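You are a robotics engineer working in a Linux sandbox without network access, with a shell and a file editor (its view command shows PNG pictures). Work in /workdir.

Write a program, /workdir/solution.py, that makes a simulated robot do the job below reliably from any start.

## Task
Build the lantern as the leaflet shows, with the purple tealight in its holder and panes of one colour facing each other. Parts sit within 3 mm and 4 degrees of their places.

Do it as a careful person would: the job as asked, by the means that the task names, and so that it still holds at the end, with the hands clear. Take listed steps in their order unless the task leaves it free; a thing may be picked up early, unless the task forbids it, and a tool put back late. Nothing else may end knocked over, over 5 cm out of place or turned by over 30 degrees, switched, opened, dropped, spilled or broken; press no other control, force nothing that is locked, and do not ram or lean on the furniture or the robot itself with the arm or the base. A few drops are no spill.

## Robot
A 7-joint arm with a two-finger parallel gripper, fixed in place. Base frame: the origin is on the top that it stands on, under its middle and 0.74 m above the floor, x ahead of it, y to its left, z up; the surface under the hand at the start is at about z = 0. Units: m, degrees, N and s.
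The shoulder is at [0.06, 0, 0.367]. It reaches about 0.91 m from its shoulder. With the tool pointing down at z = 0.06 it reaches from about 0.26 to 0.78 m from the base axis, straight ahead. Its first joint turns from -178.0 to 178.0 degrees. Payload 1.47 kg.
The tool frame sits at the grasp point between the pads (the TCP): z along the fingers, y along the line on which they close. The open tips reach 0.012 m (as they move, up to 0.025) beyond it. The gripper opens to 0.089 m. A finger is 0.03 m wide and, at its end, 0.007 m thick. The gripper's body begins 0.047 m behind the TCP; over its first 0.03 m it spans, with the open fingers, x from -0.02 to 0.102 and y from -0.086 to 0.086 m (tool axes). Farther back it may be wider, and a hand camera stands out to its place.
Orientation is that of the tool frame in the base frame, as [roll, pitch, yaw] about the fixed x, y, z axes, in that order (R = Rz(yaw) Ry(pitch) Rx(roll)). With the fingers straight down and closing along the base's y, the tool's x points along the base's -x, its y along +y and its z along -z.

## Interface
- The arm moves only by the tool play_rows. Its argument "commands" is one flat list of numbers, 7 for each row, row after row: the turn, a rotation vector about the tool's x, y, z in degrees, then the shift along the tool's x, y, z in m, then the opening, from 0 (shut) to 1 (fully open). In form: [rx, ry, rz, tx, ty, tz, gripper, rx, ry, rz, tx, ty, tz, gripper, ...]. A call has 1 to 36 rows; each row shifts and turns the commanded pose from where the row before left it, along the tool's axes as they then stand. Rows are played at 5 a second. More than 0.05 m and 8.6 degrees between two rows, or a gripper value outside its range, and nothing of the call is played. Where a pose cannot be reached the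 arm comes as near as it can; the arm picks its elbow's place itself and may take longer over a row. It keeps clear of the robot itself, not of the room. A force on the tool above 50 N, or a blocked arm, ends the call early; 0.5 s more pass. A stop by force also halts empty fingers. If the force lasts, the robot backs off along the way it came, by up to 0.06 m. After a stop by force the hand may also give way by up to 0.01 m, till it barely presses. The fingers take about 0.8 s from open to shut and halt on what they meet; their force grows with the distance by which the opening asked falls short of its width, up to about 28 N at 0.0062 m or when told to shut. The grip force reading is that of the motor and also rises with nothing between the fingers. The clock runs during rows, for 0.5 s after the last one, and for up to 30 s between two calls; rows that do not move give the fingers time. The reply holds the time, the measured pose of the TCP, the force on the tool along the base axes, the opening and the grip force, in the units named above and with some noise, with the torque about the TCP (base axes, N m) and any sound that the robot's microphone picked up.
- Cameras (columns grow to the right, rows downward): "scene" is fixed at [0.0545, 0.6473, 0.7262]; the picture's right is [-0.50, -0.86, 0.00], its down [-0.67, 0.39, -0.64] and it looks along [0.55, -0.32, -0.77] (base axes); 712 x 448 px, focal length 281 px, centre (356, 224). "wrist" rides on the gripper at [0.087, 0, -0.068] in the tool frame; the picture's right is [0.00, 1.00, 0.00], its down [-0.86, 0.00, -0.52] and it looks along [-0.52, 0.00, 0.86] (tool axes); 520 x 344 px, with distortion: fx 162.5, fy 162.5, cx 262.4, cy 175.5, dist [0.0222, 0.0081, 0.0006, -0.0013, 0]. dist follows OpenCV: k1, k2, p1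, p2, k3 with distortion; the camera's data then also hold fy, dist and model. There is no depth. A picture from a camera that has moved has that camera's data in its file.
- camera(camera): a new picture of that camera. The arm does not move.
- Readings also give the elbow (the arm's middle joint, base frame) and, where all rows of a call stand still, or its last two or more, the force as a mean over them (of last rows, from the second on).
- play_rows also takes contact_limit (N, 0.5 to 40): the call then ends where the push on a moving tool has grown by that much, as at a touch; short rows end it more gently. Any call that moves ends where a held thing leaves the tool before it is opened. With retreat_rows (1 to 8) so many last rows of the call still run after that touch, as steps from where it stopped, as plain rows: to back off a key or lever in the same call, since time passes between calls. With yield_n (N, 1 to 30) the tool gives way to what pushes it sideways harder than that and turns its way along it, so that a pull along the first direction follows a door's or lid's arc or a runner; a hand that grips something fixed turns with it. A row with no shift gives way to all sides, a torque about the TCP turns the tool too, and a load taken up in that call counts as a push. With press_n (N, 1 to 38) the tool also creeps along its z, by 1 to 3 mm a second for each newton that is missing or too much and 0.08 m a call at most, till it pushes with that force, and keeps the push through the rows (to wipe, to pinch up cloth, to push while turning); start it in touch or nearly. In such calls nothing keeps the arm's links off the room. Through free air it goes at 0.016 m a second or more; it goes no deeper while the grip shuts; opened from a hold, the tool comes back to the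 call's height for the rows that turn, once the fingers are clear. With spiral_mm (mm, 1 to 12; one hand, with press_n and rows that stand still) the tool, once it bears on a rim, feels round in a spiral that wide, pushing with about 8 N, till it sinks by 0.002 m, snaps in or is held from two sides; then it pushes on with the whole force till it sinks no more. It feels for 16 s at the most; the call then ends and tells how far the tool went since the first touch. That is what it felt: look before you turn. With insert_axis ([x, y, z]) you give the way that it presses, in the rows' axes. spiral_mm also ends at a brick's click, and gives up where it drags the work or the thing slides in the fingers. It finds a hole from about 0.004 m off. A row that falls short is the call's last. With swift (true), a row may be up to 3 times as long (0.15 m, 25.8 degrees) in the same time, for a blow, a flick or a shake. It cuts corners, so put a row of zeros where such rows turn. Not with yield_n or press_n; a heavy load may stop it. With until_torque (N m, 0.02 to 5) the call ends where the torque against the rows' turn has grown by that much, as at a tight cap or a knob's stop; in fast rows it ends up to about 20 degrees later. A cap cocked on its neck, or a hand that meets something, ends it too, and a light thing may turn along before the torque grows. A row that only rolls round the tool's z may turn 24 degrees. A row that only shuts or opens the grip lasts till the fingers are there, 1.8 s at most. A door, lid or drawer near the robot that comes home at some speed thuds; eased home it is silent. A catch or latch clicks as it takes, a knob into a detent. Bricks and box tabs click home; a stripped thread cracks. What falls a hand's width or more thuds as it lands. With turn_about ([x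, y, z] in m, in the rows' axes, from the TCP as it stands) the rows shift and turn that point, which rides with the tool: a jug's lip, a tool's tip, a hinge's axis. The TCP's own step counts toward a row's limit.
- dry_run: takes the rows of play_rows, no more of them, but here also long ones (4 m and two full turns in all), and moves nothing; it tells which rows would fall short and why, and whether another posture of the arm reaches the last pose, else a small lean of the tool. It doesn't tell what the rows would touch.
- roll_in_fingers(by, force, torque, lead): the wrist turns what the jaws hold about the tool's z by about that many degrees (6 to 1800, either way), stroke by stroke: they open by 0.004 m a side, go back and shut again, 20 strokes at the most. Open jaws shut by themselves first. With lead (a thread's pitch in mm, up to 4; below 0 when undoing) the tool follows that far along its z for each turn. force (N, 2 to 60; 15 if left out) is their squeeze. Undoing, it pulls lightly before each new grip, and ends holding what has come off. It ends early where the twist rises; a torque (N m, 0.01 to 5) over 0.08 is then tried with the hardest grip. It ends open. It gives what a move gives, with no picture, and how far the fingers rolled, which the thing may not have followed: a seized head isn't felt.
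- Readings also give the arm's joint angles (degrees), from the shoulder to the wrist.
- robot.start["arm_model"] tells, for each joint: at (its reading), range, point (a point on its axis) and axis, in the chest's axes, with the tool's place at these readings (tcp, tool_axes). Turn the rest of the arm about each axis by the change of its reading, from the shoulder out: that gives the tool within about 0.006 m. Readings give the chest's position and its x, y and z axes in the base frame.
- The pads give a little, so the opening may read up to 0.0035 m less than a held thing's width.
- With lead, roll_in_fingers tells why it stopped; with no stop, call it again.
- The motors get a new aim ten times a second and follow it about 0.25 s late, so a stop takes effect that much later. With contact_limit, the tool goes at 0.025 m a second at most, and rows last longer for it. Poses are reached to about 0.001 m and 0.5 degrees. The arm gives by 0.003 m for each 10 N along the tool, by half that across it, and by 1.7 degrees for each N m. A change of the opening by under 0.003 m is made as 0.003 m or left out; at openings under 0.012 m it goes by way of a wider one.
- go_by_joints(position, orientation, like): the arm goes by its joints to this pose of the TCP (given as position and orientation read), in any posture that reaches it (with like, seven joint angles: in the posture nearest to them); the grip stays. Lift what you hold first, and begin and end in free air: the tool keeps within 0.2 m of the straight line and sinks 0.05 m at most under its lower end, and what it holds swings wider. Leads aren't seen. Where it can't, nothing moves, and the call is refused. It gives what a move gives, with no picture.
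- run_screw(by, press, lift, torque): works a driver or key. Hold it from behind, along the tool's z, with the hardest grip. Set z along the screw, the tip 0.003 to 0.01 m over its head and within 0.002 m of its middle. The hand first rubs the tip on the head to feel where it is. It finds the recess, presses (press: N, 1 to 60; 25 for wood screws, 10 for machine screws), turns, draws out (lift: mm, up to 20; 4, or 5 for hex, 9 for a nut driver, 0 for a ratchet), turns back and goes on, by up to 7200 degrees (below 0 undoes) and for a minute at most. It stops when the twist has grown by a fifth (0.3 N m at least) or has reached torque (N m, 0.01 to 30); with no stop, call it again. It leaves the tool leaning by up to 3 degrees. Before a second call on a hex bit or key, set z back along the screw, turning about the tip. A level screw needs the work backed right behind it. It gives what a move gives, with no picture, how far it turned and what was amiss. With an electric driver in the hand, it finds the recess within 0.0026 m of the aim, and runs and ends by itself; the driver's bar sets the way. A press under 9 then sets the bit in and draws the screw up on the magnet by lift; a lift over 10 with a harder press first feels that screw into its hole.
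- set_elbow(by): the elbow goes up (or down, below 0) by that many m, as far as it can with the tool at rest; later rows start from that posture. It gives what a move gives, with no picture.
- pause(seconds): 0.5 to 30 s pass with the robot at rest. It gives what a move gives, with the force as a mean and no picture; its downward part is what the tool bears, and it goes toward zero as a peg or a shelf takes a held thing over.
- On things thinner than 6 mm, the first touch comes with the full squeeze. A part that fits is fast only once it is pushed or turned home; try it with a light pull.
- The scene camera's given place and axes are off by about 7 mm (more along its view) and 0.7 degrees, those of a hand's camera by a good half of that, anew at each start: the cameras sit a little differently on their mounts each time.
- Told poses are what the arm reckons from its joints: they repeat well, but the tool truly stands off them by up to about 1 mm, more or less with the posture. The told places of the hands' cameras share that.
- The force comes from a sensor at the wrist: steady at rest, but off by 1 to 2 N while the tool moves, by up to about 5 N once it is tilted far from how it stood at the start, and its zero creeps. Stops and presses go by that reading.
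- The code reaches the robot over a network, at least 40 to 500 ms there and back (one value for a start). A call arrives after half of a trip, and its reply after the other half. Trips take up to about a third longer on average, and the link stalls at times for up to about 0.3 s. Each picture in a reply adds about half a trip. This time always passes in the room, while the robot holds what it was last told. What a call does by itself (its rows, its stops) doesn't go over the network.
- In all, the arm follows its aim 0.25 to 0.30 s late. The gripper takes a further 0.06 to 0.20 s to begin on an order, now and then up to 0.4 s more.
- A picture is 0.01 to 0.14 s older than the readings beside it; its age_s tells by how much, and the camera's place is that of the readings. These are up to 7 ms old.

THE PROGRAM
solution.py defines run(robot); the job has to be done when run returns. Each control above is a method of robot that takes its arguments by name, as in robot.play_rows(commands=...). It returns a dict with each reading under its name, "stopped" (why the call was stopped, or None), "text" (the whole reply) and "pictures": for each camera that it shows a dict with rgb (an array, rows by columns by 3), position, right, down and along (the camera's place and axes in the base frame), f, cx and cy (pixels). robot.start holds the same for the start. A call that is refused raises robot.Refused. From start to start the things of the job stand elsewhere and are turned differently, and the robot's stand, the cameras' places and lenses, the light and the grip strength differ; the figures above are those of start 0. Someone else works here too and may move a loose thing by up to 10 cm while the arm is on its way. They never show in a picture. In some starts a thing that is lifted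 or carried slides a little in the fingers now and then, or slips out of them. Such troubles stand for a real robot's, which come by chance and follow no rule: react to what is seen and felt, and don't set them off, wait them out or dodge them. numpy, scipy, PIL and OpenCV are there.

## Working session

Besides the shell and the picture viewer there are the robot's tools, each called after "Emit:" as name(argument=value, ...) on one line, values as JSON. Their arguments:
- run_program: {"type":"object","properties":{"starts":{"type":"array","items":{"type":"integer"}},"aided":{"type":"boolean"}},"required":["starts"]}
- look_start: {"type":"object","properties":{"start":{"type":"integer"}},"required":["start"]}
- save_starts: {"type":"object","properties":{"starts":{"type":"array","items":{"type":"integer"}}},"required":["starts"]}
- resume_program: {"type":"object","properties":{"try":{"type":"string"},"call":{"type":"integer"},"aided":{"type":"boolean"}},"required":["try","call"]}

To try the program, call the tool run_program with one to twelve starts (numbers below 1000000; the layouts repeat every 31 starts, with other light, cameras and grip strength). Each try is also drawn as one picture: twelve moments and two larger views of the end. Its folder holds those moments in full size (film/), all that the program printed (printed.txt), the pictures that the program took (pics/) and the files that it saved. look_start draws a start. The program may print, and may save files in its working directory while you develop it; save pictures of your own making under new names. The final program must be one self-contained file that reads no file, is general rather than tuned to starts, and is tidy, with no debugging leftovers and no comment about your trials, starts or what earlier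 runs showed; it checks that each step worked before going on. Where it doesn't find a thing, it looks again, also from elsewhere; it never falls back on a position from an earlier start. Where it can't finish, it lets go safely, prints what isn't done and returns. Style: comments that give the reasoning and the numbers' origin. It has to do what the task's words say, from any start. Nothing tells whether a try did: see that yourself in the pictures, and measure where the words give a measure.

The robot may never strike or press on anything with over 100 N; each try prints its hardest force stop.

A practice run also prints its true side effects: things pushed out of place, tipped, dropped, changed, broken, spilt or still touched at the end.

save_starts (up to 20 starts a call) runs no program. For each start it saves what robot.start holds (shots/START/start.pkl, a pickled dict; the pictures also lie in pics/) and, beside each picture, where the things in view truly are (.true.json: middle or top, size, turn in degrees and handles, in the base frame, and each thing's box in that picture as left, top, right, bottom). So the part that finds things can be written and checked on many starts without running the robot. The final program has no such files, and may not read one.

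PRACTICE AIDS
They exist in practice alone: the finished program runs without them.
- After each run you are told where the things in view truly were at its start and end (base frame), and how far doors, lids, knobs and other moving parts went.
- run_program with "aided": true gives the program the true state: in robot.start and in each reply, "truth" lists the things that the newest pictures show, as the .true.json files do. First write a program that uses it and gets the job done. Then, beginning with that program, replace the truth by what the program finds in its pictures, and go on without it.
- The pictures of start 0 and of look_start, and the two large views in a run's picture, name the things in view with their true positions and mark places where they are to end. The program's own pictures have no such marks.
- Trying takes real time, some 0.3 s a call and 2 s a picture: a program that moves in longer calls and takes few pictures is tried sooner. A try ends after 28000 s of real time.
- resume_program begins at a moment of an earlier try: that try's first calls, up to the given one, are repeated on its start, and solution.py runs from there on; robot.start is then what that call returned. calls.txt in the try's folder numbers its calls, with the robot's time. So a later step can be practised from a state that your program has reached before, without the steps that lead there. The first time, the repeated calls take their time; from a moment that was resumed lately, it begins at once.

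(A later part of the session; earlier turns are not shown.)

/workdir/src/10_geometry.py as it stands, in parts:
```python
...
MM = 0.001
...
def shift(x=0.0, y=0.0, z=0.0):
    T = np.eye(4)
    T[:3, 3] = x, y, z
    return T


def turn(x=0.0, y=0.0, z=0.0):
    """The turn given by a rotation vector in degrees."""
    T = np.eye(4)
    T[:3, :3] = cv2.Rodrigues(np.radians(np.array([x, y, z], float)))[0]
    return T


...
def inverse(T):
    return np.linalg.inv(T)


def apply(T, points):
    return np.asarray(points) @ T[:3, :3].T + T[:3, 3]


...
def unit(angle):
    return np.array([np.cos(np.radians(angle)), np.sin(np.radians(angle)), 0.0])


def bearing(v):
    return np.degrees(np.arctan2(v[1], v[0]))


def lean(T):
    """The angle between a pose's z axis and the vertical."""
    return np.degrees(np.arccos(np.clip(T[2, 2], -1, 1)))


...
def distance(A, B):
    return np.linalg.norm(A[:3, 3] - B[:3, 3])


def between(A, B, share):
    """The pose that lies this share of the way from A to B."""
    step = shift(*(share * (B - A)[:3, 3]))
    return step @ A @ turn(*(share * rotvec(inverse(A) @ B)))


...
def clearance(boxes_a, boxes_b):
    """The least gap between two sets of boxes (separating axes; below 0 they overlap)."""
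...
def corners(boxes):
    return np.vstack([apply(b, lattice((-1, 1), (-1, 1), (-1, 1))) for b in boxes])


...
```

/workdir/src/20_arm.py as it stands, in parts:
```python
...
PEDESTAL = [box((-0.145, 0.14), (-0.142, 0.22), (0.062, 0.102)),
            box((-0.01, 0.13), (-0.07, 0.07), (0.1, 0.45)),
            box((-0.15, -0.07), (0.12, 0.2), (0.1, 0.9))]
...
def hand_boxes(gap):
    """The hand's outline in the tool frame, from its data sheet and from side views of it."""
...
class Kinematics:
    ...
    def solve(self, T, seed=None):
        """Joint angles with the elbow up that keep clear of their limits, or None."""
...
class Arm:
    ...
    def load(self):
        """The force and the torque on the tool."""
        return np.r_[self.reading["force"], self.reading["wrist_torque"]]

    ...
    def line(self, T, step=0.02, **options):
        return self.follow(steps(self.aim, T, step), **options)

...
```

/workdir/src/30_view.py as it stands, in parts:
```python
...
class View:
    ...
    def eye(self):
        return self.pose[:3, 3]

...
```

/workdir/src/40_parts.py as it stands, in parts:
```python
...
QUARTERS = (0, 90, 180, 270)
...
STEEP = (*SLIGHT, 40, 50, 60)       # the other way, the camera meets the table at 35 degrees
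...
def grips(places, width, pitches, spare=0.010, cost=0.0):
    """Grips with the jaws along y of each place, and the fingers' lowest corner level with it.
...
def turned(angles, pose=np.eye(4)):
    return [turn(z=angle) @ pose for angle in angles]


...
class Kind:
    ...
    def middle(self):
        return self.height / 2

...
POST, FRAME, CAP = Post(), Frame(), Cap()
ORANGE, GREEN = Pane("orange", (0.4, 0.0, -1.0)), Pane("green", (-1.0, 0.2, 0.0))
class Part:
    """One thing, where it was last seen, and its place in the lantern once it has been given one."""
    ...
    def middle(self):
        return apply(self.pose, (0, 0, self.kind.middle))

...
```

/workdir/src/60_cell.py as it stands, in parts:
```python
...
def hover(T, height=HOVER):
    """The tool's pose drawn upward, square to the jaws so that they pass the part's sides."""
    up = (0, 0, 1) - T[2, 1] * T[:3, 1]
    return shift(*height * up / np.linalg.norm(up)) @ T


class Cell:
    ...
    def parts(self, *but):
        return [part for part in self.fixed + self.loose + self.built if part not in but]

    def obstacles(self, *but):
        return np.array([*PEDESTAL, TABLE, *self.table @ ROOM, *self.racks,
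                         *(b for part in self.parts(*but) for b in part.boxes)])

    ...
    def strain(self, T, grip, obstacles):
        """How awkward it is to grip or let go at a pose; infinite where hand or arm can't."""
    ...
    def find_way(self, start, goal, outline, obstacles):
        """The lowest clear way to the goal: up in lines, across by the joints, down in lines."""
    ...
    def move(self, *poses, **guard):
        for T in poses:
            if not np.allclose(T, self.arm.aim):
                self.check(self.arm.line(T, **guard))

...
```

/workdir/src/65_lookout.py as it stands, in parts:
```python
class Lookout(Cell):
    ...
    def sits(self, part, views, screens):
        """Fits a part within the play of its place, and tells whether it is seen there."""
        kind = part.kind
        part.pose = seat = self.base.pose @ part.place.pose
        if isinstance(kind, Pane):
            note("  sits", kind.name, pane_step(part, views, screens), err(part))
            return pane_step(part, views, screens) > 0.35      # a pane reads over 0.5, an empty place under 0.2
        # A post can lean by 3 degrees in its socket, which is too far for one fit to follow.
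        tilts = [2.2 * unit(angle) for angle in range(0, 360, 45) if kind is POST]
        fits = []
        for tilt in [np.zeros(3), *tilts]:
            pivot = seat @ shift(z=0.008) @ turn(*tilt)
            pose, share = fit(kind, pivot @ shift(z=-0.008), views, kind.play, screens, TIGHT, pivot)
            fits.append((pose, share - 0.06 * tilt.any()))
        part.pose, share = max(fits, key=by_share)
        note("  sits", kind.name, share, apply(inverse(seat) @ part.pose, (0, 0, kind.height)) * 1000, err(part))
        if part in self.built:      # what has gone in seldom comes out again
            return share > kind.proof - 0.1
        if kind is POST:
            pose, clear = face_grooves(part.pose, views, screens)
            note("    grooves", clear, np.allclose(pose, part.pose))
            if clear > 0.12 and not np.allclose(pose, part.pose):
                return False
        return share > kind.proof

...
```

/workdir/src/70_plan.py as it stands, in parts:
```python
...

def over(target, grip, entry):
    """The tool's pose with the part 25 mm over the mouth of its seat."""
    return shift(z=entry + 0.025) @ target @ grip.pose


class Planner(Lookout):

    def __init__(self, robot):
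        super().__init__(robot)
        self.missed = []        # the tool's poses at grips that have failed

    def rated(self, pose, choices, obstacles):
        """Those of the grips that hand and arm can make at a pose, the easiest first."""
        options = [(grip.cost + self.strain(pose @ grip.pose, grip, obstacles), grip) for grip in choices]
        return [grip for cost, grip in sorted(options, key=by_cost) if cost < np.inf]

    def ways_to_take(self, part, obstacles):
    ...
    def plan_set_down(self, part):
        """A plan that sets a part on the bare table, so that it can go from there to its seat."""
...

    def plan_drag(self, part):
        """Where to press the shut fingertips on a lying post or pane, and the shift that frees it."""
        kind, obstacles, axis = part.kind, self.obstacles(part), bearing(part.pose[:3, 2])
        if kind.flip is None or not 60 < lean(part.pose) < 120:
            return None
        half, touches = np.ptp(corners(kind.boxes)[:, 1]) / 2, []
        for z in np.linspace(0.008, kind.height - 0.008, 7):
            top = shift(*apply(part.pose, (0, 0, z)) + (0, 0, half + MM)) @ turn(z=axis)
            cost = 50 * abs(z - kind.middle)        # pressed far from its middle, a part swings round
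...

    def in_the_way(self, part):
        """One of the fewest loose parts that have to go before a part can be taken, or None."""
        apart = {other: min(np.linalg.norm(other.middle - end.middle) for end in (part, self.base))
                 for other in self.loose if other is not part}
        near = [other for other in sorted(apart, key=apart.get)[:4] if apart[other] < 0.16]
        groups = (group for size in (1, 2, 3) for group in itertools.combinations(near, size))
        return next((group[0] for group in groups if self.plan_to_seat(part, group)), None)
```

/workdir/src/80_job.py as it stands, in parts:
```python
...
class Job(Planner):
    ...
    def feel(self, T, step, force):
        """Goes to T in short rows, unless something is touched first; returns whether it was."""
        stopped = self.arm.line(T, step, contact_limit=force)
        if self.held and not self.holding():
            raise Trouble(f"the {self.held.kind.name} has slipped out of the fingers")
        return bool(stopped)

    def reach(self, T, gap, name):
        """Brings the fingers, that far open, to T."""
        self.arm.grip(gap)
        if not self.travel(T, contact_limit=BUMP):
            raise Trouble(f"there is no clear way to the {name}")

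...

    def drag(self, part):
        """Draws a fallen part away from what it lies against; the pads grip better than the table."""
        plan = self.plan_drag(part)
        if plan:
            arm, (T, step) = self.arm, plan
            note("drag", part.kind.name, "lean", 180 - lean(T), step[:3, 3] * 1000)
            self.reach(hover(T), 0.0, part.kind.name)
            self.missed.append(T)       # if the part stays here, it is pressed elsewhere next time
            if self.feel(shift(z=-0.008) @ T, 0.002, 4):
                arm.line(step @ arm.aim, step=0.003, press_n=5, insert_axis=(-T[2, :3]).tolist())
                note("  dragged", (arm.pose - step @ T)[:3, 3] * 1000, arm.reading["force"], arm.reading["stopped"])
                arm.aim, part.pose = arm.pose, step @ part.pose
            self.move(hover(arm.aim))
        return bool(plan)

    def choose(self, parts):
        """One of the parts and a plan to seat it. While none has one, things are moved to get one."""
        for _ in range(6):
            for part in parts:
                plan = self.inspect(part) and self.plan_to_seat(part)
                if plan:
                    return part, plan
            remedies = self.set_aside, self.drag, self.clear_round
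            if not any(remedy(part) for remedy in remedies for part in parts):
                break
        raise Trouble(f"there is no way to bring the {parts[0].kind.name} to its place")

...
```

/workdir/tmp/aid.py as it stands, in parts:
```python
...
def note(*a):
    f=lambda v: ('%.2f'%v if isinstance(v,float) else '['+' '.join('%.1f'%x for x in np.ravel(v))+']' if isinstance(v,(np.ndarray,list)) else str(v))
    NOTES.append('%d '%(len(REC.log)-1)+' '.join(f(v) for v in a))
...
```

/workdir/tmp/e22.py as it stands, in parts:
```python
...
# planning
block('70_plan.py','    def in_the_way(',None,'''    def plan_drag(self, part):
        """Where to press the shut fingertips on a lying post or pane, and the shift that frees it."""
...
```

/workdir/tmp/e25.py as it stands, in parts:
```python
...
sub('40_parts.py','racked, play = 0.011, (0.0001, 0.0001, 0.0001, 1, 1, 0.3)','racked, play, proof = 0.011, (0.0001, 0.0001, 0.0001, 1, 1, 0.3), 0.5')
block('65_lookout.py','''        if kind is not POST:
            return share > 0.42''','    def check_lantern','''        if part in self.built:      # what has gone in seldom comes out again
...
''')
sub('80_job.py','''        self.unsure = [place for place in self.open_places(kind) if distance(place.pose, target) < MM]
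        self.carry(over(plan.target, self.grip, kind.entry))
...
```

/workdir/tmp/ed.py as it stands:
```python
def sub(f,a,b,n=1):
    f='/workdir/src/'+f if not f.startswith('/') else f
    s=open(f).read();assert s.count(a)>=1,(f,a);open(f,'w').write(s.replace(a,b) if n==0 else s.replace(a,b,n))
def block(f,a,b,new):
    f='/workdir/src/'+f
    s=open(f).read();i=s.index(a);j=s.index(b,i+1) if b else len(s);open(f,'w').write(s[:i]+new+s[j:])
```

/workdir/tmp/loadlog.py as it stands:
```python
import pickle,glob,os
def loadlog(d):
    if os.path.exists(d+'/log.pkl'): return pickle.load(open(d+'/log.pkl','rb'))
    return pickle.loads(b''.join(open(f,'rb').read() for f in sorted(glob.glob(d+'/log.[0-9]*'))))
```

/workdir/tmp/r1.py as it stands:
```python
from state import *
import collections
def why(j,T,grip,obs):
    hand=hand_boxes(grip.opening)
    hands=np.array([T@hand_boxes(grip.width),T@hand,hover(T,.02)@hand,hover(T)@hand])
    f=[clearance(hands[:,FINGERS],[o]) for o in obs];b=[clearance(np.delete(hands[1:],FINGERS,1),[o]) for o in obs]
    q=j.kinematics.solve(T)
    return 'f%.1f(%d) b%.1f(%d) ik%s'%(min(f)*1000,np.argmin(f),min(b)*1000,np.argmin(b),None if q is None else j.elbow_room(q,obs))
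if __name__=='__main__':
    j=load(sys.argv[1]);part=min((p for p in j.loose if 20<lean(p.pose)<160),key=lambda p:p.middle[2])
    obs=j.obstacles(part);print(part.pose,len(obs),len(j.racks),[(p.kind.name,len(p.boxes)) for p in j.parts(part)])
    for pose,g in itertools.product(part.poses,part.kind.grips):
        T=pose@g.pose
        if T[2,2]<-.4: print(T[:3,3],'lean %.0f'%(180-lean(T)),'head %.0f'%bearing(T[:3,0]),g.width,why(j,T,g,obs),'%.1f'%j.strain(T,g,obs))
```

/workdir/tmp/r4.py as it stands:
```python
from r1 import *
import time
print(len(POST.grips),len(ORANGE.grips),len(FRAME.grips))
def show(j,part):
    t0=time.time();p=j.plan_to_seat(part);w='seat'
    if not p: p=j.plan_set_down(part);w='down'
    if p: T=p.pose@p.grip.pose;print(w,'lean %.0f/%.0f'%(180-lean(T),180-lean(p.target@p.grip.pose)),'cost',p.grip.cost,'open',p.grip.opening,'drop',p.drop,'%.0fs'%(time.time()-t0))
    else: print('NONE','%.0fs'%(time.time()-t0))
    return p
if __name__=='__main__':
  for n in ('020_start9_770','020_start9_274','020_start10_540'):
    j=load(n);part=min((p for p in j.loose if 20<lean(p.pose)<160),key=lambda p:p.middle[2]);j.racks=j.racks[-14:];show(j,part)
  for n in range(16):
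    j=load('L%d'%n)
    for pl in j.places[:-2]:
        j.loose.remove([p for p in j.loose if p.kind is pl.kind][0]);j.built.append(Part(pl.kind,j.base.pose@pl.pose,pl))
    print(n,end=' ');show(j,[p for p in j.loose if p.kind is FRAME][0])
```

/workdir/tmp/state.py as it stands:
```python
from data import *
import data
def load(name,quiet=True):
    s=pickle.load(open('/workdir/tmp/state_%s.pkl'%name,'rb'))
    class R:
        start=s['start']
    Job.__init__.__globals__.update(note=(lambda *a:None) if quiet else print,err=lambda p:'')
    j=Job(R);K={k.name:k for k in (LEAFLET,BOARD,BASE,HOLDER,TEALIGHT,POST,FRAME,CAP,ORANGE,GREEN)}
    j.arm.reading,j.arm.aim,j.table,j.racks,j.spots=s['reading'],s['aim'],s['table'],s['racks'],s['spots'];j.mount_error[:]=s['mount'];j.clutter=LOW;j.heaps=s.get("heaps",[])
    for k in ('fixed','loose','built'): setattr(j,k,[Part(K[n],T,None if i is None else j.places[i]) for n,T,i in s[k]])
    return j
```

Emit:
run_program(starts=[94,95,96,99,101,102,103,108], aided=true)

```text
start 94: the program ran to its end; ended at 1084 s after 689 calls; force stops 0; side effects: none; picture: runs/035_start94/film.png
truly, at the start (base frame, m): lantern base middle [0.417, 0.108, 0.013], turned 149.0 degrees; corner post middle [0.754, 0.194, 0.076], turned 43.0 degrees; orange pane middle [0.339, -0.122, 0.062], turned -43.0 degrees; corner post middle [0.715, 0.158, 0.076], turned 133.0 degrees; green pane middle [0.265, -0.201, 0.062], turned -43.0 degrees; corner post middle [0.675, 0.121, 0.076], turned 43.0 degrees; orange pane middle [0.302, -0.162, 0.062], turned -43.0 degrees; corner post middle [0.635, 0.084, 0.076], turned 133.0 degrees; green pane middle [0.229, -0.241, 0.062], turned -43.0 degrees; candle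 holder middle [0.665, 0.22, 0.016], turned 122.0 degrees; purple tealight middle [0.614, 0.149, 0.017], turned -108.0 degrees; top frame middle [0.192, -0.098, 0.022], turned -133.0 degrees; chimney cap middle [0.636, 0.326, 0.032], turned -19.0 degrees; post board middle [0.632, 0.207, 0.013], turned -137.0 degrees
truly, at the end (base frame, m): lantern base middle [0.417, 0.108, 0.013], turned 149.0 degrees; corner post middle [0.402, 0.172, 0.075], turned -121.0 degrees; orange pane middle [0.442, 0.147, 0.079], turned -32.0 degrees; corner post middle [0.481, 0.123, 0.075], turned 149.0 degrees; green pane middle [0.379, 0.133, 0.079], turned 58.0 degrees; corner post middle [0.354, 0.093, 0.075], turned -32.0 degrees; corner post middle [0.433, 0.045, 0.075], turned 58.0 degrees; top frame middle [0.419, 0.108, 0.137], turned 148.0 degrees; chimney cap middle [0.418, 0.108, 0.158], turned -35.0 degrees; post board middle [0.632, 0.207, 0.013], turned -137.0 degrees
Setback: the jaws did not close on the cap as they should.
The lantern is built.

start 95: the program ran to its end; ended at 942 s after 643 calls; force stops 0; side effects: none; picture: runs/035_start95/film.png
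truly, at the start (base frame, m): lantern base middle [0.275, -0.26, 0.013], turned -114.0 degrees; corner post middle [0.621, -0.387, 0.076], turned 0.0 degrees; orange pane middle [0.104, -0.381, 0.062], turned -95.0 degrees; corner post middle [0.567, -0.387, 0.076], turned 90.0 degrees; green pane middle [-0.004, -0.372, 0.062], turned -95.0 degrees; corner post middle [0.513, -0.387, 0.076], turned 0.0 degrees; orange pane middle [0.05, -0.376, 0.062], turned -95.0 degrees; corner post middle [0.459, -0.387, 0.076], turned 90.0 degrees; green pane middle [-0.057, -0.367, 0.062], turned -95.0 degrees; candle holder middle [0.517, -0.221, 0.016], turned 156.0 degrees; purple tealight middle [0.52, -0.434, 0.014], turned -179.0 degrees; top frame middle [0.033, -0.25, 0.022], turned 175.0 degrees; chimney cap middle [0.664, -0.273, 0.028], turned 72.0 degrees; post board middle [0.54, -0.295, 0.013], turned -180.0 degrees; lantern leaflet middle [0.295, -0.575, 0.133], turned 180.0 degrees; pane board middle [0.028, -0.302, 0.014], turned 175.0 degrees
truly, at the end (base frame, m): lantern base middle [0.275, -0.26, 0.013], turned -114.0 degrees; corner post middle [0.251, -0.2, 0.075], turned -114.0 degrees; corner post middle [0.335, -0.236, 0.075], turned 156.0 degrees; green pane middle [0.232, -0.242, 0.079], turned -113.0 degrees; corner post middle [0.214, -0.284, 0.075], turned -24.0 degrees; orange pane middle [0.256, -0.303, 0.079], turned -23.0 degrees; corner post middle [0.298, -0.321, 0.075], turned 66.0 degrees; top frame middle [0.275, -0.26, 0.137], turned -114.0 degrees; chimney cap middle [0.275, -0.26, 0.158], turned 18.0 degrees; pane board middle [0.028, -0.302, 0.014], turned 175.0 degrees; lantern leaflet middle [0.295, -0.575, 0.133], turned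 180.0 degrees
The lantern is built.

start 96: the program ran to its end; ended at 1107 s after 726 calls; force stops 0; side effects: none; picture: runs/035_start96/film.png
truly, at the start (base frame, m): lantern base middle [0.433, -0.011, 0.013], turned -11.0 degrees; corner post middle [0.748, 0.201, 0.076], turned 45.0 degrees; orange pane middle [0.367, -0.152, 0.062], turned -45.0 degrees; corner post middle [0.71, 0.162, 0.076], turned 135.0 degrees; green pane middle [0.291, -0.228, 0.062], turned -45.0 degrees; corner post middle [0.672, 0.124, 0.076], turned 45.0 degrees; orange pane middle [0.329, -0.19, 0.062], turned -45.0 degrees; corner post middle [0.634, 0.086, 0.076], turned 135.0 degrees; green pane middle [0.253, -0.266, 0.062], turned -45.0 degrees; candle holder middle [0.475, 0.189, 0.013], turned -24.0 degrees; purple tealight middle [0.566, 0.216, 0.017], turned -125.0 degrees; top frame middle [0.221, -0.122, 0.022], turned -135.0 degrees; chimney cap middle [0.717, 0.26, 0.032], turned -135.0 degrees; lantern leaflet middle [0.601, -0.189, 0.133], turned -133.0 degrees; pane board middle [0.258, -0.159, 0.014], turned -135.0 degrees; post board middle [0.626, 0.208, 0.013], turned -135.0 degrees
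truly, at the end (base frame, m): lantern base middle [0.433, -0.011, 0.013], turned -11.0 degrees; corner post middle [0.397, 0.043, 0.075], turned -102.0 degrees; orange pane middle [0.424, -0.056, 0.079], turned -11.0 degrees; corner post middle [0.487, 0.025, 0.075], turned 169.0 degrees; green pane middle [0.387, -0.001, 0.079], turned 79.0 degrees; corner post middle [0.379, -0.047, 0.075], turned -10.0 degrees; orange pane middle [0.443, 0.034, 0.079], turned -12.0 degrees; corner post middle [0.469, -0.065, 0.075], turned 79.0 degrees; top frame middle [0.433, -0.011, 0.137], turned 169.0 degrees; chimney cap middle [0.433, -0.011, 0.158], turned -146.0 degrees; lantern leaflet middle [0.601, -0.189, 0.133], turned -133.0 degrees; pane board middle [0.258, -0.159, 0.014], turned -135.0 degrees
Setback: the arm stopped on its way (stopped in row 3: the held thing left the tool; the commanded pose is now the measured one).
The lantern is built.

start 99: the program ran to its end; ended at 1021 s after 680 calls; force stops 0; side effects: none; picture: runs/035_start99/film.png
truly, at the start (base frame, m): lantern base middle [0.35, 0.051, 0.013], turned 1.0 degrees; corner post middle [0.677, 0.201, 0.076], turned 45.0 degrees; orange pane middle [0.3, -0.168, 0.062], turned -44.0 degrees; corner post middle [0.639, 0.162, 0.076], turned 135.0 degrees; green pane middle [0.225, -0.245, 0.062], turned -44.0 degrees; corner post middle [0.601, 0.124, 0.076], turned 45.0 degrees; orange pane middle [0.262, -0.206, 0.062], turned -44.0 degrees; corner post middle [0.563, 0.086, 0.076], turned 135.0 degrees; green pane middle [0.187, -0.284, 0.062], turned -44.0 degrees; candle holder middle [0.667, 0.27, 0.013], turned 42.0 degrees; purple tealight middle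 [0.537, 0.172, 0.017], turned -176.0 degrees; top frame middle [0.154, -0.14, 0.022], turned -134.0 degrees; chimney cap middle [0.535, 0.288, 0.032], turned -40.0 degrees; post board middle [0.555, 0.208, 0.013], turned -135.0 degrees
truly, at the end (base frame, m): lantern base middle [0.35, 0.051, 0.013], turned 1.0 degrees; corner post middle [0.303, 0.096, 0.075], turned -89.0 degrees; corner post middle [0.395, 0.098, 0.075], turned -180.0 degrees; green pane middle [0.304, 0.05, 0.079], turned 91.0 degrees; corner post middle [0.305, 0.004, 0.075], turned 1.0 degrees; orange pane middle [0.349, 0.097, 0.079], turned 1.0 degrees; corner post middle [0.397, 0.006, 0.075], turned 91.0 degrees; top frame middle [0.351, 0.052, 0.137], turned -89.0 degrees; chimney cap middle [0.351, 0.052, 0.158], turned -54.0 degrees; post board middle [0.555, 0.208, 0.013], turned -135.0 degrees; lantern leaflet middle [0.553, -0.164, 0.133], turned -135.0 degrees
Setback: the holder is no longer seen where it was.
The lantern is built.

start 101: the program ran to its end; ended at 1081 s after 622 calls; force stops 0; side effects: none; picture: runs/035_start101/film.png
truly, at the start (base frame, m): lantern base middle [0.3, 0.276, 0.013], turned 47.0 degrees; corner post middle [0.387, 0.621, 0.076], turned 90.0 degrees; orange pane middle [0.357, 0.104, 0.062], turned -1.0 degrees; corner post middle [0.387, 0.567, 0.076], turned -180.0 degrees; green pane middle [0.356, -0.004, 0.062], turned -1.0 degrees; corner post middle [0.387, 0.513, 0.076], turned 90.0 degrees; orange pane middle [0.356, 0.05, 0.062], turned -1.0 degrees; corner post middle [0.387, 0.459, 0.076], turned -180.0 degrees; green pane middle [0.355, -0.058, 0.062], turned -1.0 degrees; candle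 holder middle [0.217, 0.476, 0.016], turned 90.0 degrees; purple tealight middle [0.304, 0.502, 0.017], turned -64.0 degrees; top frame middle [0.232, 0.023, 0.022], turned -91.0 degrees; chimney cap middle [0.268, 0.627, 0.032], turned 166.0 degrees; lantern leaflet middle [0.553, 0.297, 0.133], turned -89.0 degrees; post board middle [0.295, 0.54, 0.013], turned -90.0 degrees
truly, at the end (base frame, m): lantern base middle [0.3, 0.276, 0.013], turned 47.0 degrees; corner post middle [0.235, 0.273, 0.075], turned -43.0 degrees; orange pane middle [0.266, 0.308, 0.079], turned 47.0 degrees; corner post middle [0.297, 0.341, 0.075], turned -133.0 degrees; corner post middle [0.303, 0.211, 0.075], turned 47.0 degrees; corner post middle [0.365, 0.278, 0.075], turned 137.0 degrees; green pane middle [0.332, 0.309, 0.079], turned 138.0 degrees; top frame middle [0.3, 0.277, 0.137], turned -43.0 degrees; chimney cap middle [0.3, 0.276, 0.158], turned 139.0 degrees; post board middle [0.295, 0.54, 0.013], turned -90.0 degrees; lantern leaflet middle [0.553, 0.297, 0.133], turned -89.0 degrees; pane board middle [0.284, 0.023, 0.014], turned -91.0 degrees
The lantern is built.

start 102: the program ran to its end; ended at 1058 s after 628 calls; force stops 0; side effects: none; picture: runs/035_start102/film.png
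truly, at the start (base frame, m): lantern base middle [0.342, 0.264, 0.013], turned 148.0 degrees; corner post middle [0.387, 0.621, 0.076], turned 90.0 degrees; orange pane middle [0.389, 0.104, 0.062], turned -8.0 degrees; corner post middle [0.387, 0.567, 0.076], turned -180.0 degrees; green pane middle [0.375, -0.003, 0.062], turned -8.0 degrees; corner post middle [0.387, 0.513, 0.076], turned 90.0 degrees; orange pane middle [0.382, 0.051, 0.062], turned -8.0 degrees; corner post middle [0.387, 0.459, 0.076], turned -180.0 degrees; green pane middle [0.368, -0.056, 0.062], turned -8.0 degrees; candle holder middle [0.173, 0.425, 0.015], turned -34.0 degrees; purple tealight middle [0.291, 0.432, 0.017], turned -51.0 degrees; top frame middle [0.255, 0.038, 0.022], turned -98.0 degrees; chimney cap middle [0.259, 0.519, 0.032], turned -75.0 degrees; post board middle [0.295, 0.54, 0.013], turned -90.0 degrees
truly, at the end (base frame, m): lantern base middle [0.342, 0.264, 0.013], turned 148.0 degrees; corner post middle [0.279, 0.249, 0.075], turned -32.0 degrees; corner post middle [0.327, 0.328, 0.075], turned -122.0 degrees; corner post middle [0.357, 0.201, 0.075], turned 58.0 degrees; orange pane middle [0.303, 0.289, 0.079], turned 59.0 degrees; corner post middle [0.405, 0.28, 0.075], turned 148.0 degrees; green pane middle [0.366, 0.304, 0.079], turned -31.0 degrees; top frame middle [0.342, 0.265, 0.137], turned -32.0 degrees; chimney cap middle [0.342, 0.265, 0.158], turned -107.0 degrees; lantern leaflet middle [0.572, 0.255, 0.133], turned -92.0 degrees; post board middle [0.295, 0.54, 0.013], turned -90.0 degrees; pane board middle [0.307, 0.032, 0.014], turned -97.0 degrees
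The lantern is built.

start 103: the program ran to its end; ended at 2993 s after 1339 calls; force stops 0; side effects: none; picture: runs/035_start103/film.png
truly, at the start (base frame, m): lantern base middle [0.501, 0.051, 0.013], turned -122.0 degrees; corner post middle [0.784, 0.236, 0.076], turned 45.0 degrees; orange pane middle [0.385, -0.1, 0.062], turned -48.0 degrees; corner post middle [0.745, 0.198, 0.076], turned 135.0 degrees; green pane middle [0.305, -0.172, 0.062], turned -48.0 degrees; corner post middle [0.707, 0.16, 0.076], turned 45.0 degrees; orange pane middle [0.345, -0.136, 0.062], turned -48.0 degrees; corner post middle [0.669, 0.121, 0.076], turned 135.0 degrees; green pane middle [0.265, -0.209, 0.062], turned -48.0 degrees; candle holder middle [0.486, 0.244, 0.012], turned -141.0 degrees; purple tealight middle [0.579, 0.162, 0.015], turned 153.0 degrees; top frame middle [0.24, -0.064, 0.022], turned -138.0 degrees; chimney cap middle [0.691, 0.317, 0.032], turned 174.0 degrees; lantern leaflet middle [0.628, -0.146, 0.133], turned -132.0 degrees; pane board middle [0.275, -0.102, 0.014], turned -138.0 degrees; red t-shirt middle [0.15, -0.302, 0.027], its own corners (two of the hem, then the upper outer ends) [[0.078, -0.338, 0.005], [0.132, -0.174, 0.006], [0.214, -0.275, 0.005], [0.145, -0.326, 0.005]], the middle of its top edge [0.217, -0.274, 0.006], 19% lying open
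truly, at the end (base frame, m): lantern base middle [0.501, 0.051, 0.013], turned -122.0 degrees; corner post middle [0.486, 0.114, 0.075], turned -122.0 degrees; orange pane middle [0.385, -0.1, 0.062], turned -48.0 degrees; corner post middle [0.806, 0.084, 0.008], turned 20.0 degrees; green pane middle [0.305, -0.172, 0.062], turned -48.0 degrees; corner post middle [0.437, 0.036, 0.075], turned -32.0 degrees; orange pane middle [0.345, -0.136, 0.062], turned -48.0 degrees; corner post middle [0.515, -0.013, 0.075], turned 58.0 degrees; green pane middle [0.265, -0.209, 0.062], turned -48.0 degrees; candle holder middle [0.501, 0.051, 0.029], turned -174.0 degrees; purple tealight middle [0.501, 0.051, 0.036], turned 120.0 degrees; top frame middle [0.24, -0.064, 0.022], turned -138.0 degrees; chimney cap middle [0.691, 0.317, 0.032], turned 174.0 degrees; post board middle [0.661, 0.244, 0.013], turned -135.0 degrees; lantern leaflet middle [0.628, -0.146, 0.133], turned -132.0 degrees
Setback: the arm stopped on its way (the held thing left the tool; the commanded pose is now the measured one).
Setback: the post is not where it was seen.
Setback: there is no way to bring the post to its place.
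Setback: there is no way to bring the post to its place.
Setback: the post is not where it was seen.
Setback: there is no way to bring the post to its place.
Setback: the post is not where it was seen.
Setback: there is no way to bring the post to its place.
Setback: there is no way to bring the post to its place.
Setback: there is no way to bring the post to its place.
Setback: there is no way to bring the post to its place.
Setback: there is no way to bring the post to its place.
Setback: there is no way to bring the post to its place.
Setback: there is no way to bring the post to its place.
Setback: there is no way to bring the post to its place.
Setback: there is no way to bring the post to its place.
Setback: there is no way to bring the post to its place.
Setback: there is no way to bring the post to its place.
Setback: there is no way to bring the post to its place.
Not done; still to go in: post, orange pane, orange pane, green pane, green pane, top frame, cap.

start 108: the program ran to its end; ended at 908 s after 633 calls; force stops 0; side effects: none; picture: runs/035_start108/film.png
truly, at the start (base frame, m): lantern base middle [0.326, 0.289, 0.013], turned -153.0 degrees; corner post middle [0.395, 0.618, 0.076], turned 82.0 degrees; orange pane middle [0.367, 0.106, 0.062], turned -1.0 degrees; corner post middle [0.387, 0.564, 0.076], turned 172.0 degrees; green pane middle [0.366, -0.002, 0.062], turned -1.0 degrees; corner post middle [0.38, 0.511, 0.076], turned 82.0 degrees; orange pane middle [0.366, 0.052, 0.062], turned -1.0 degrees; corner post middle [0.373, 0.457, 0.076], turned 172.0 degrees; green pane middle [0.365, -0.056, 0.062], turned -1.0 degrees; candle holder middle [0.342, 0.591, 0.016], turned 159.0 degrees;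 purple tealight middle [0.25, 0.556, 0.017], turned -58.0 degrees; top frame middle [0.242, 0.025, 0.022], turned -91.0 degrees; chimney cap middle [0.227, 0.658, 0.032], turned -124.0 degrees; post board middle [0.293, 0.55, 0.013], turned -98.0 degrees; lantern leaflet middle [0.574, 0.254, 0.133], turned -92.0 degrees; pane board middle [0.294, 0.024, 0.014], turned -91.0 degrees
truly, at the end (base frame, m): lantern base middle [0.326, 0.289, 0.013], turned -153.0 degrees; corner post middle [0.264, 0.31, 0.075], turned -63.0 degrees; corner post middle [0.346, 0.352, 0.075], turned -153.0 degrees; green pane middle [0.284, 0.269, 0.079], turned 117.0 degrees; corner post middle [0.306, 0.228, 0.075], turned 27.0 degrees; orange pane middle [0.305, 0.331, 0.079], turned 27.0 degrees; corner post middle [0.388, 0.269, 0.075], turned 118.0 degrees; top frame middle [0.327, 0.289, 0.137], turned -153.0 degrees; chimney cap middle [0.326, 0.29, 0.158], turned -156.0 degrees; lantern leaflet middle [0.574, 0.254, 0.133], turned -92.0 degrees; post board middle [0.293, 0.55, 0.013], turned -98.0 degrees; pane board middle [0.294, 0.024, 0.014], turned -91.0 degrees
The lantern is built.
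```

```bash
cd /workdir/tmp; grep -n "SETBACK" ../runs/035_start103/notes.txt | cut -c1-60 | head -8; grep -v "sits\|found [^p]\|lantern moved\|calib\|usual\|expect\|drawn\|grooves" ../runs/035_start103/notes.txt | awk '$1>100 && $1<760' | cut -c1-100 | uniq -c | sed 's/^ *1 //' | grep -v "found post.*L[0-9]/0" | head -70
```

```text
75:238 SETBACK the arm stopped on its way (the held thing le
130:378 SETBACK the post is not where it was seen
157:424 SETBACK there is no way to bring the post to its pla
184:465 SETBACK there is no way to bring the post to its pla
246:585 SETBACK the post is not where it was seen
273:627 SETBACK there is no way to bring the post to its pla
304:684 SETBACK the post is not where it was seen
357:772 SETBACK there is no way to bring the post to its pla
121 measured post 0.87 <0 0 -1 L0/0 y0.1> 3
121   plans 36 0.24
121 pick post tool lean 0.25 in part 0.00 at target 0.03 drop 0.00
128   gripped 16.00 [0.1 0.3 0.2] [0.2 -0.2 -0.0] [-0.1 0.1 0.1 -0.3 -0.3 0.1]
151   try 0 0 height 0.17 [-0.2 0.3 0.4]
172 measured post 0.94 <0 -1 -1 L0/0 y-0.1> 3
172   plans 21 0.16
172 pick post tool lean 0.22 in part 0.00 at target 0.03 drop 0.00
180   gripped 16.00 [0.3 0.1 -0.1] [0.1 0.2 -0.1] [0.0 0.2 -0.1 -0.4 0.1 0.0]
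205   try 0 0 height 1.94 [-0.1 0.3 0.4]
227 measured post 0.94 <0 -1 -1 L0/0 y87.9> 3
227   plans 21 1.63
227 pick post tool lean 10.07 in part 10.00 at target 9.98 drop 0.00
233   gripped 16.00 [-0.3 0.0 0.0] [0.1 -0.1 -0.0] [-0.2 -0.1 0.2 0.2 0.0 -0.2]
238 SETBACK the arm stopped on its way (the held thing left the tool; the commanded pose is now the 
257 found post 0.42949536 <1 -2 -1 L88/90>
272 measured post 0.97 <1 -2 -2 L90/90> 1
291 measured post 0.91 <0 -1 -1 L0/0 y86.9> 2
291   plans 21 4.17
291 pick post tool lean 30.32 in part 30.00 at target 30.03 drop 0.00
307   gripped 16.00 [-0.5 0.3 -0.4] [-0.1 0.2 0.2] [0.0 0.3 0.2 -0.4 0.1 -0.1]
332   try 0 0 height 0.29 [0.5 0.2 0.4]
351 measured post 1.00 <0 -3 -1 L90/90> 1
      7 362   plans 0
362 drag post lean 20.00 [-31.8 -38.6 0.0]
368   dragged [1.0 2.0 -16.4] [2.1 2.9 4.3] None
378 measured post 0.13 <-33 -41 0 L89/90> 2
378 SETBACK the post is not where it was seen
395 found post 0.4392408 <1 -3 -1 L89/90>
412 measured post 0.99 <0 -2 -1 L90/90> 1
      6 424   plans 0
424 SETBACK there is no way to bring the post to its place
438 found post 0.45134652 <0 -2 -1 L89/90>
453 measured post 0.99 <0 -1 1 L88/90> 1
      6 465   plans 0
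465 SETBACK there is no way to bring the post to its place
481 found post 0.43959945 <1 -2 -1 L89/90>
491 found post 0.43959945 <1 -2 -1 L89/90>
496 measured post 0.99 <0 -2 -2 L91/90> 1
517 measured post 0.82 <0 0 0 L0/0 y-0.0> 3
517   plans 24 0.11
517 pick post tool lean 0.06 in part 0.00 at target 0.01 drop 0.00
525   gripped 16.00 [0.3 -0.1 -0.4] [-0.0 0.1 0.1] [0.0 0.3 -0.3 -0.3 -0.1 0.0]
541   try 0 0 height -0.17 [0.5 0.7 1.1]
558 measured post 0.98 <0 -2 -1 L90/90> 1
      6 570   plans 0
570 drag post lean 10.00 [-31.7 -38.7 0.0]
576   dragged [1.8 0.2 -16.9] [0.5 0.8 0.5] None
585 measured post 0.12 <-40 -32 0 L90/90> 2
585 SETBACK the post is not where it was seen
601 found post 0.421418 <1 -3 -1 L89/90>
618 measured post 0.99 <0 -2 -1 L90/90> 1
      6 627   plans 0
627 SETBACK there is no way to bring the post to its place
644 found post 0.41115037 <1 -2 -1 L91/90>
661 measured post 1.00 <0 -2 -2 L89/90> 1
      6 670   plans 0
670 drag post lean 20.00 [-46.9 -17.4 0.0]
676   dragged [1.5 0.2 -16.6] [2.9 1.6 4.4] None
684 measured post 0.13 <-40 -16 7 L91/90> 2
684 SETBACK the post is not where it was seen
704 found post 0.4449733 <1 -3 -2 L88/90>
717 measured post 0.99 <0 -3 -1 L89/90> 1
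      6 729   plans 0
729 drag post lean 10.00 [-16.3 -19.0 0.0]
735   dragged [0.1 1.3 -4.7] [0.0 2.6 3.5] None
742 measured post 0.55 <-10 -4 6 L88/90> 2
      7 747   plans 0
747 drag post lean 10.00 [-16.5 -18.8 0.0]
758 measured post 0.99 <0 0 2 L88/90> 1
```

View /workdir/runs/035_start103/film.png

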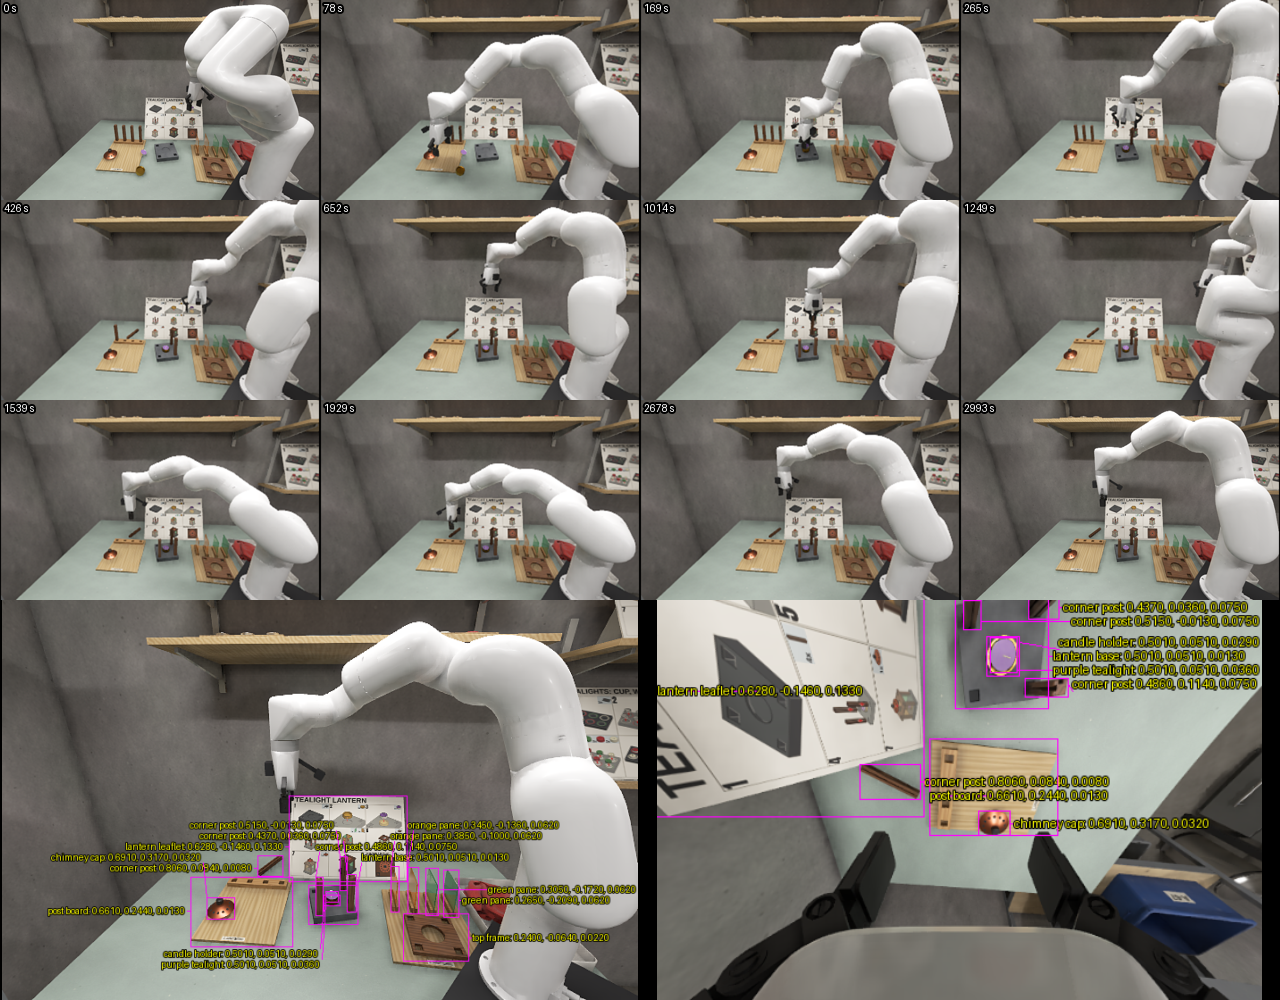

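```bash
cd /workdir/tmp; export OMP_NUM_THREADS=1; (python replay.py 035_start103 570 & python replay.py 035_start103 812; wait) | cut -c1-100; cat > t21.py <<'E'
from r1 import *
j=load(sys.argv[1]);part=[p for p in j.loose if p.kind is POST][0];obs=j.obstacles(part)
print(part.middle,bearing(part.pose[:3,2]),apply(inverse(j.table),part.middle),apply(inverse(j.fixed[0].pose),apply(part.pose,[(0,0,0),(0,0,.13)])),len(obs),len(j.racks),[(p.kind.name,len(p.boxes)) for p in j.parts(part)][:3],len(j.heaps))
print([h[:2,3].round(2).tolist() for h in j.heaps if clearance(h,part.boxes)<.03])
for pose,g in itertools.product(part.poses,part.kind.grips):
    T=pose@g.pose
    if T[2,2]<-.4 and round(180-lean(T),-1) in (0,20,40) and round(g.cost-(180-lean(T))/10) in (2,5): print(T[:3,3],'lean %.0f'%(180-lean(T)),'head %.0f'%bearing(T[:3,0]),'camz %.1f'%T[2,0],why(j,T,g,obs),'%.1f'%j.strain(T,g,obs))
E
python t21.py 035_start103_570
```

```text
Setback: the arm stopped on its way (the held thing left the tool; the commanded pose is now the mea
Setback: the post is not where it was seen.
Setback: there is no way to bring the post to its place.
Setback: there is no way to bring the post to its place.
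570   plans 0
570   plans 0
570 drag post lean 10.00 [-31.7 -38.7 0.0]
Setback: the arm stopped on its way (the held thing left the tool; the commanded pose is now the mea
Setback: the post is not where it was seen.
Setback: there is no way to bring the post to its place.
Setback: there is no way to bring the post to its place.
Setback: the post is not where it was seen.
Setback: there is no way to bring the post to its place.
Setback: the post is not where it was seen.
Setback: there is no way to bring the post to its place.
801   grooves 0.00 <1 -1 2 L88/90>
806   grooves 0.06 <1 -1 2 L88/90>
812   grooves 0.06 <1 -1 2 L88/90>
[0.81 0.1  0.01] 110.70123629123836 [0.19 0.23 0.01] [[-0.28  0.05  0.01]
 [-0.34 -0.07  0.  ]] 54 11 [('leaflet', 1), ('board', 1), ('board', 1)] 92
[]
[0.79 0.14 0.03] lean 0 head -69 camz 0.0 f2.0(3) b30.0(0) ikNone inf
[0.79 0.14 0.03] lean 20 head -69 camz 0.3 f1.8(3) b29.0(13) ikNone inf
[0.79 0.14 0.03] lean 20 head -69 camz -0.3 f1.8(3) b22.1(19) ikNone inf
[0.79 0.14 0.03] lean 40 head -69 camz 0.6 f1.7(3) b15.8(13) ikNone inf
[0.79 0.14 0.03] lean 0 head 111 camz -0.0 f2.0(3) b30.0(0) ikNone inf
[0.79 0.14 0.03] lean 20 head 111 camz 0.3 f1.8(3) b22.1(19) ikNone inf
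[0.79 0.14 0.03] lean 20 head 111 camz -0.3 f1.8(3) b17.7(15) ikNone inf
[0.79 0.14 0.03] lean 40 head 111 camz 0.6 f1.7(3) b-10.3(19) ikNone inf
[0.81 0.1  0.03] lean 0 head -69 camz 0.0 f2.0(3) b27.8(19) ikNone inf
[0.81 0.1  0.03] lean 20 head -69 camz 0.3 f1.8(3) b30.0(0) ikNone inf
[0.81 0.1  0.03] lean 20 head -69 camz -0.3 f1.8(3) b-10.3(19) ikNone inf
[0.81 0.11 0.03] lean 40 head -69 camz 0.6 f1.7(3) b28.5(17) ikNone inf
[0.81 0.1  0.03] lean 0 head 111 camz -0.0 f2.0(3) b27.8(19) ikNone inf
[0.81 0.1  0.03] lean 20 head 111 camz 0.3 f1.8(3) b-10.3(19) ikNone inf
[0.81 0.1  0.03] lean 20 head 111 camz -0.3 f1.8(3) b16.5(14) ikNone inf
[0.81 0.1  0.03] lean 40 head 111 camz 0.6 f1.7(3) b-43.7(4) ikNone inf
[0.82 0.06 0.03] lean 0 head 111 camz -0.0 f2.0(3) b9.6(19) ikNone inf
[0.82 0.07 0.03] lean 20 head 111 camz 0.3 f1.8(3) b-10.3(19) ikNone inf
[0.82 0.06 0.03] lean 20 head 111 camz -0.3 f1.8(3) b16.0(19) ikNone inf
[0.82 0.06 0.03] lean 40 head 111 camz 0.6 f1.7(3) b-80.4(4) ikNone inf
[0.82 0.06 0.03] lean 0 head -69 camz 0.0 f2.0(3) b9.6(19) ikNone inf
[0.82 0.06 0.03] lean 20 head -69 camz 0.3 f1.8(3) b16.0(19) ikNone inf
[0.82 0.07 0.03] lean 20 head -69 camz -0.3 f1.8(3) b-10.3(19) ikNone inf
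[0.82 0.07 0.03] lean 40 head -69 camz 0.6 f1.7(3) b25.6(19) ikNone inf
[0.81 0.1  0.03] lean 0 head 111 camz -0.0 f2.0(3) b27.8(19) ikNone inf
[0.81 0.1  0.03] lean 20 head 111 camz 0.3 f1.8(3) b-10.3(19) ikNone inf
[0.81 0.1  0.03] lean 20 head 111 camz -0.3 f1.8(3) b16.5(14) ikNone inf
[0.81 0.1  0.03] lean 40 head 111 camz 0.6 f1.7(3) b-43.7(4) ikNone inf
[0.81 0.1  0.03] lean 0 head -69 camz 0.0 f2.0(3) b27.8(19) ikNone inf
[0.81 0.1  0.03] lean 20 head -69 camz 0.3 f1.8(3) b30.0(0) ikNone inf
[0.81 0.1  0.03] lean 20 head -69 camz -0.3 f1.8(3) b-10.3(19) ikNone inf
[0.81 0.11 0.03] lean 40 head -69 camz 0.6 f1.7(3) b28.5(17) ikNone inf
```

```bash
cd /workdir/tmp; export OMP_NUM_THREADS=1; python t21.py 035_start103_812 | grep -v "ikNone" ; cat > t22.py <<'E'
from r1 import *
j=load('035_start103_812',False);part=[p for p in j.loose if p.kind is POST][0];obs=j.obstacles(part)
for c,p,g in j.ways_to_take(part,obs): T=p@g.pose;print('%.1f'%c,T[:3,3],180-lean(T),180-lean(g.pose),j.kinematics.solve(T), j.find_way(j.arm.aim, hover(T), hand_boxes(g.opening), j.obstacles()) is not None)
print(j.plan_set_down(part))
E
python t22.py; awk '$1>=812 && $1<=815' ../runs/035_start103/notes.txt
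```

```text
[0.81 0.08 0.01] 109.31758365142086 [0.21 0.21 0.01] [[-0.26  0.06  0.  ]
 [-0.32 -0.05  0.01]] 54 11 [('leaflet', 1), ('board', 1), ('board', 1)] 94
[]
  plans 0
  plans 0
  plans 0
  plans 0
  plans 0
  plans 0
None
812   grooves 0.06 <1 -1 2 L88/90>
```

```bash
cd /workdir/tmp; export OMP_NUM_THREADS=1; python - <<'E'
from ed import *
block('70_plan.py','    def plan_drag(','    def in_the_way','''    def slides(self, part, obstacles):
        """The straight ways along which a part can slide freely, as seven shifts each; short ones first."""
        raised, options = shift(z=0.004) @ part.boxes, []       # clear of what it lies on
        walls = [*np.delete(obstacles, len(PEDESTAL), 0), *self.heaps]
        for length, angle in itertools.product((0.03, 0.06, 0.09, 0.13), range(0, 360, 30)):
            end = length * unit(bearing(part.pose[:3, 2]) + angle)
            way = [shift(*share * end) for share in np.linspace(0, 1, 7)]
            gaps = [clearance(step @ raised, walls) for step in way]
            if min(gaps) > min(gaps[0], 0.0) - MM and gaps[-1] > 0.002:
                options.append((length - 2 * gaps[-1], way))
        return [way for _, way in sorted(options, key=by_cost)]

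    def plan_drag(self, part):
        """How to slide a fallen part to where it is easier to take, or None."""
        obstacles = self.obstacles(part)
        if part.middle[2] > 0.045:      # it stands in a rack, or leans on something
            return None

        def difficulty(step):
            options = self.ways_to_take(Part(part.kind, step @ part.pose), obstacles)
            return options[0][0] if options else np.inf

        def stroke(way):
            for touches, pressed in (behind(part, way[-1]), False), (on_top(part), True):
                touches = [grip for grip in touches if all(distance(grip.pose, T) > 0.01 for T in self.missed)]
                for step in way[::-2]:
                    touches = self.rated(step, touches, obstacles)
                for grip in touches[:4]:
                    if self.find_way(self.arm.aim, hover(grip.pose), hand_boxes(0), self.obstacles()):
                        return Stroke(grip.pose, way[-1], pressed)
            return None

        now, halves = difficulty(np.eye(4)), []
        for way in self.slides(part, obstacles):
            half = stroke(way[:4])
            if half and difficulty(way[-1]) < now - 1:
                whole = stroke(way)
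                if whole:
                    return whole
                halves.append(half)
        # Where the hand has no room to go the whole way, half of it will do for a start.
        return next(iter(halves), None)

''')
sub('70_plan.py','''

def over(target''','''# The tool's pose at a part that it slides, the shift, and whether it presses on top.
Stroke = namedtuple("Stroke", "pose step pressed")
RUN_UP = 0.005      # how far behind a part the fingers come down to push it


def over(target''')
sub('70_plan.py','''class Planner(''','''def behind(part, step):
    """Poses of the shut fingertips from which they push a part through its middle by that shift."""
    angle, low, touches = bearing(step[:3, 3]), corners(part.boxes)[:, 2].min(), []
    for z, cost in (low - 0.004, 0), (max(low, 0) + 0.0007, 1):     # a pane is only 3 mm thick
        places = [shift(*part.middle[:2], z) @ way for way in turned(np.add(QUARTERS, angle))]
        for grip in grips(places, 0.0, STEEP, 0.0, cost):
            T = grip.pose
            while (gap := clearance(T @ hand_boxes(0), part.boxes)) < RUN_UP:
                T = shift(*(gap - RUN_UP - MM) * unit(angle)) @ T
            touches.append(grip._replace(pose=T))
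    return touches


def on_top(part):
    """Poses of the shut fingertips on a lying pane. The pads hold it better than the table does."""
    touches = []
    for z in np.linspace(0.008, part.kind.height - 0.008, 7) if isinstance(part.kind, Pane) else ():
        top = shift(*apply(part.pose, (0, 0, z)) + (0, 0, 0.0025)) @ turn(z=bearing(part.pose[:3, 2]))
        cost = 50 * abs(z - part.kind.middle)       # pressed far from its middle, it swings round
        touches += grips([top @ way for way in turned(QUARTERS)], 0.0, STEEP, 0.0, cost)
    return touches


class Planner(''')
block('80_job.py','    def drag(','    def choose','''    def drag(self, part):
        """Slides a fallen part into reach, or away from what it lies against."""
        arm, stroke = self.arm, self.plan_drag(part)
        if stroke:
            T, step, pressed = stroke
            note("drag", part.kind.name, "lean", 180 - lean(T), step[:3, 3] * 1000, pressed)
            self.reach(hover(T), 0.0, part.kind.name)
            self.missed.append(T)       # if the part stays here, it is tried another way next time
            if not pressed:
                if self.feel(T, 0.002, 4):
                    self.move(shift(z=0.0005) @ arm.aim)
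                step = between(np.eye(4), step, 1 + RUN_UP / np.linalg.norm(step[:3, 3]))
                self.feel(step @ arm.aim, 0.003, 5)
            elif self.feel(shift(z=-0.008) @ T, 0.002, 4):
                arm.line(step @ arm.aim, step=0.003, press_n=5, insert_axis=(-T[2, :3]).tolist())
            note("  dragged", (arm.pose - step @ T)[:3, 3] * 1000, arm.reading["force"], arm.reading["stopped"])
            arm.aim, part.pose = arm.pose, stroke.step @ part.pose
            self.move(hover(arm.aim))
        return bool(stroke)

''')
sub('65_lookout.py','# a pane reads over 0.5, an empty place under 0.2','# a pane reads 0.5 or more, an empty place up to 0.2')
E
cat > t14.py <<'E'
from r1 import *
from r4 import show
import time
for n,k in (('035_start103_570',POST),('031_start34_44',ORANGE)):
  j=load(n,True);part=[p for p in j.loose if p.kind is k][0]
  for _ in range(4):
    if show(j,part): break
    t=time.time();T,s,p=j.plan_drag(part);print(T[:3,3],round(180-lean(T)),s[:3,3],p,round(time.time()-t));part.pose=s@part.pose
E
time python t14.py; sed -n 1,16p ../src/70_plan.py
```

```text
400 254 64
NONE 7s
[0.83 0.14 0.03] 50 [-0.04 -0.05  0.  ] False 9
down lean 10/80 cost 3.0 open 0.036000000000000004 drop 0.0 2s
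NONE 1s
[ 0.36 -0.13  0.04] 30 [-0.02  0.04  0.  ] False 5
NONE 1s
[ 0.3  -0.    0.05] 0 [0.   0.03 0.  ] True 2
down lean 24/20 cost 11.0 open 0.089 drop 0.0 8s
# --------------------------------------------------------------------------
# Choosing how to take a part and put it down
# --------------------------------------------------------------------------

# The part's pose now, the grip on it, its pose when put down, and the height it is let go at.
Plan = namedtuple("Plan", "pose grip target drop")
# The tool's pose at a part that it slides, the shift, and whether it presses on top.
Stroke = namedtuple("Stroke", "pose step pressed")
RUN_UP = 0.005      # how far behind a part the fingers come down to push it


def over(target, grip, entry):
    """The tool's pose with the part 25 mm over the mouth of its seat."""
    return shift(z=entry + 0.025) @ target @ grip.pose


real	0m36.052s
user	0m35.765s
sys	0m0.244s
```

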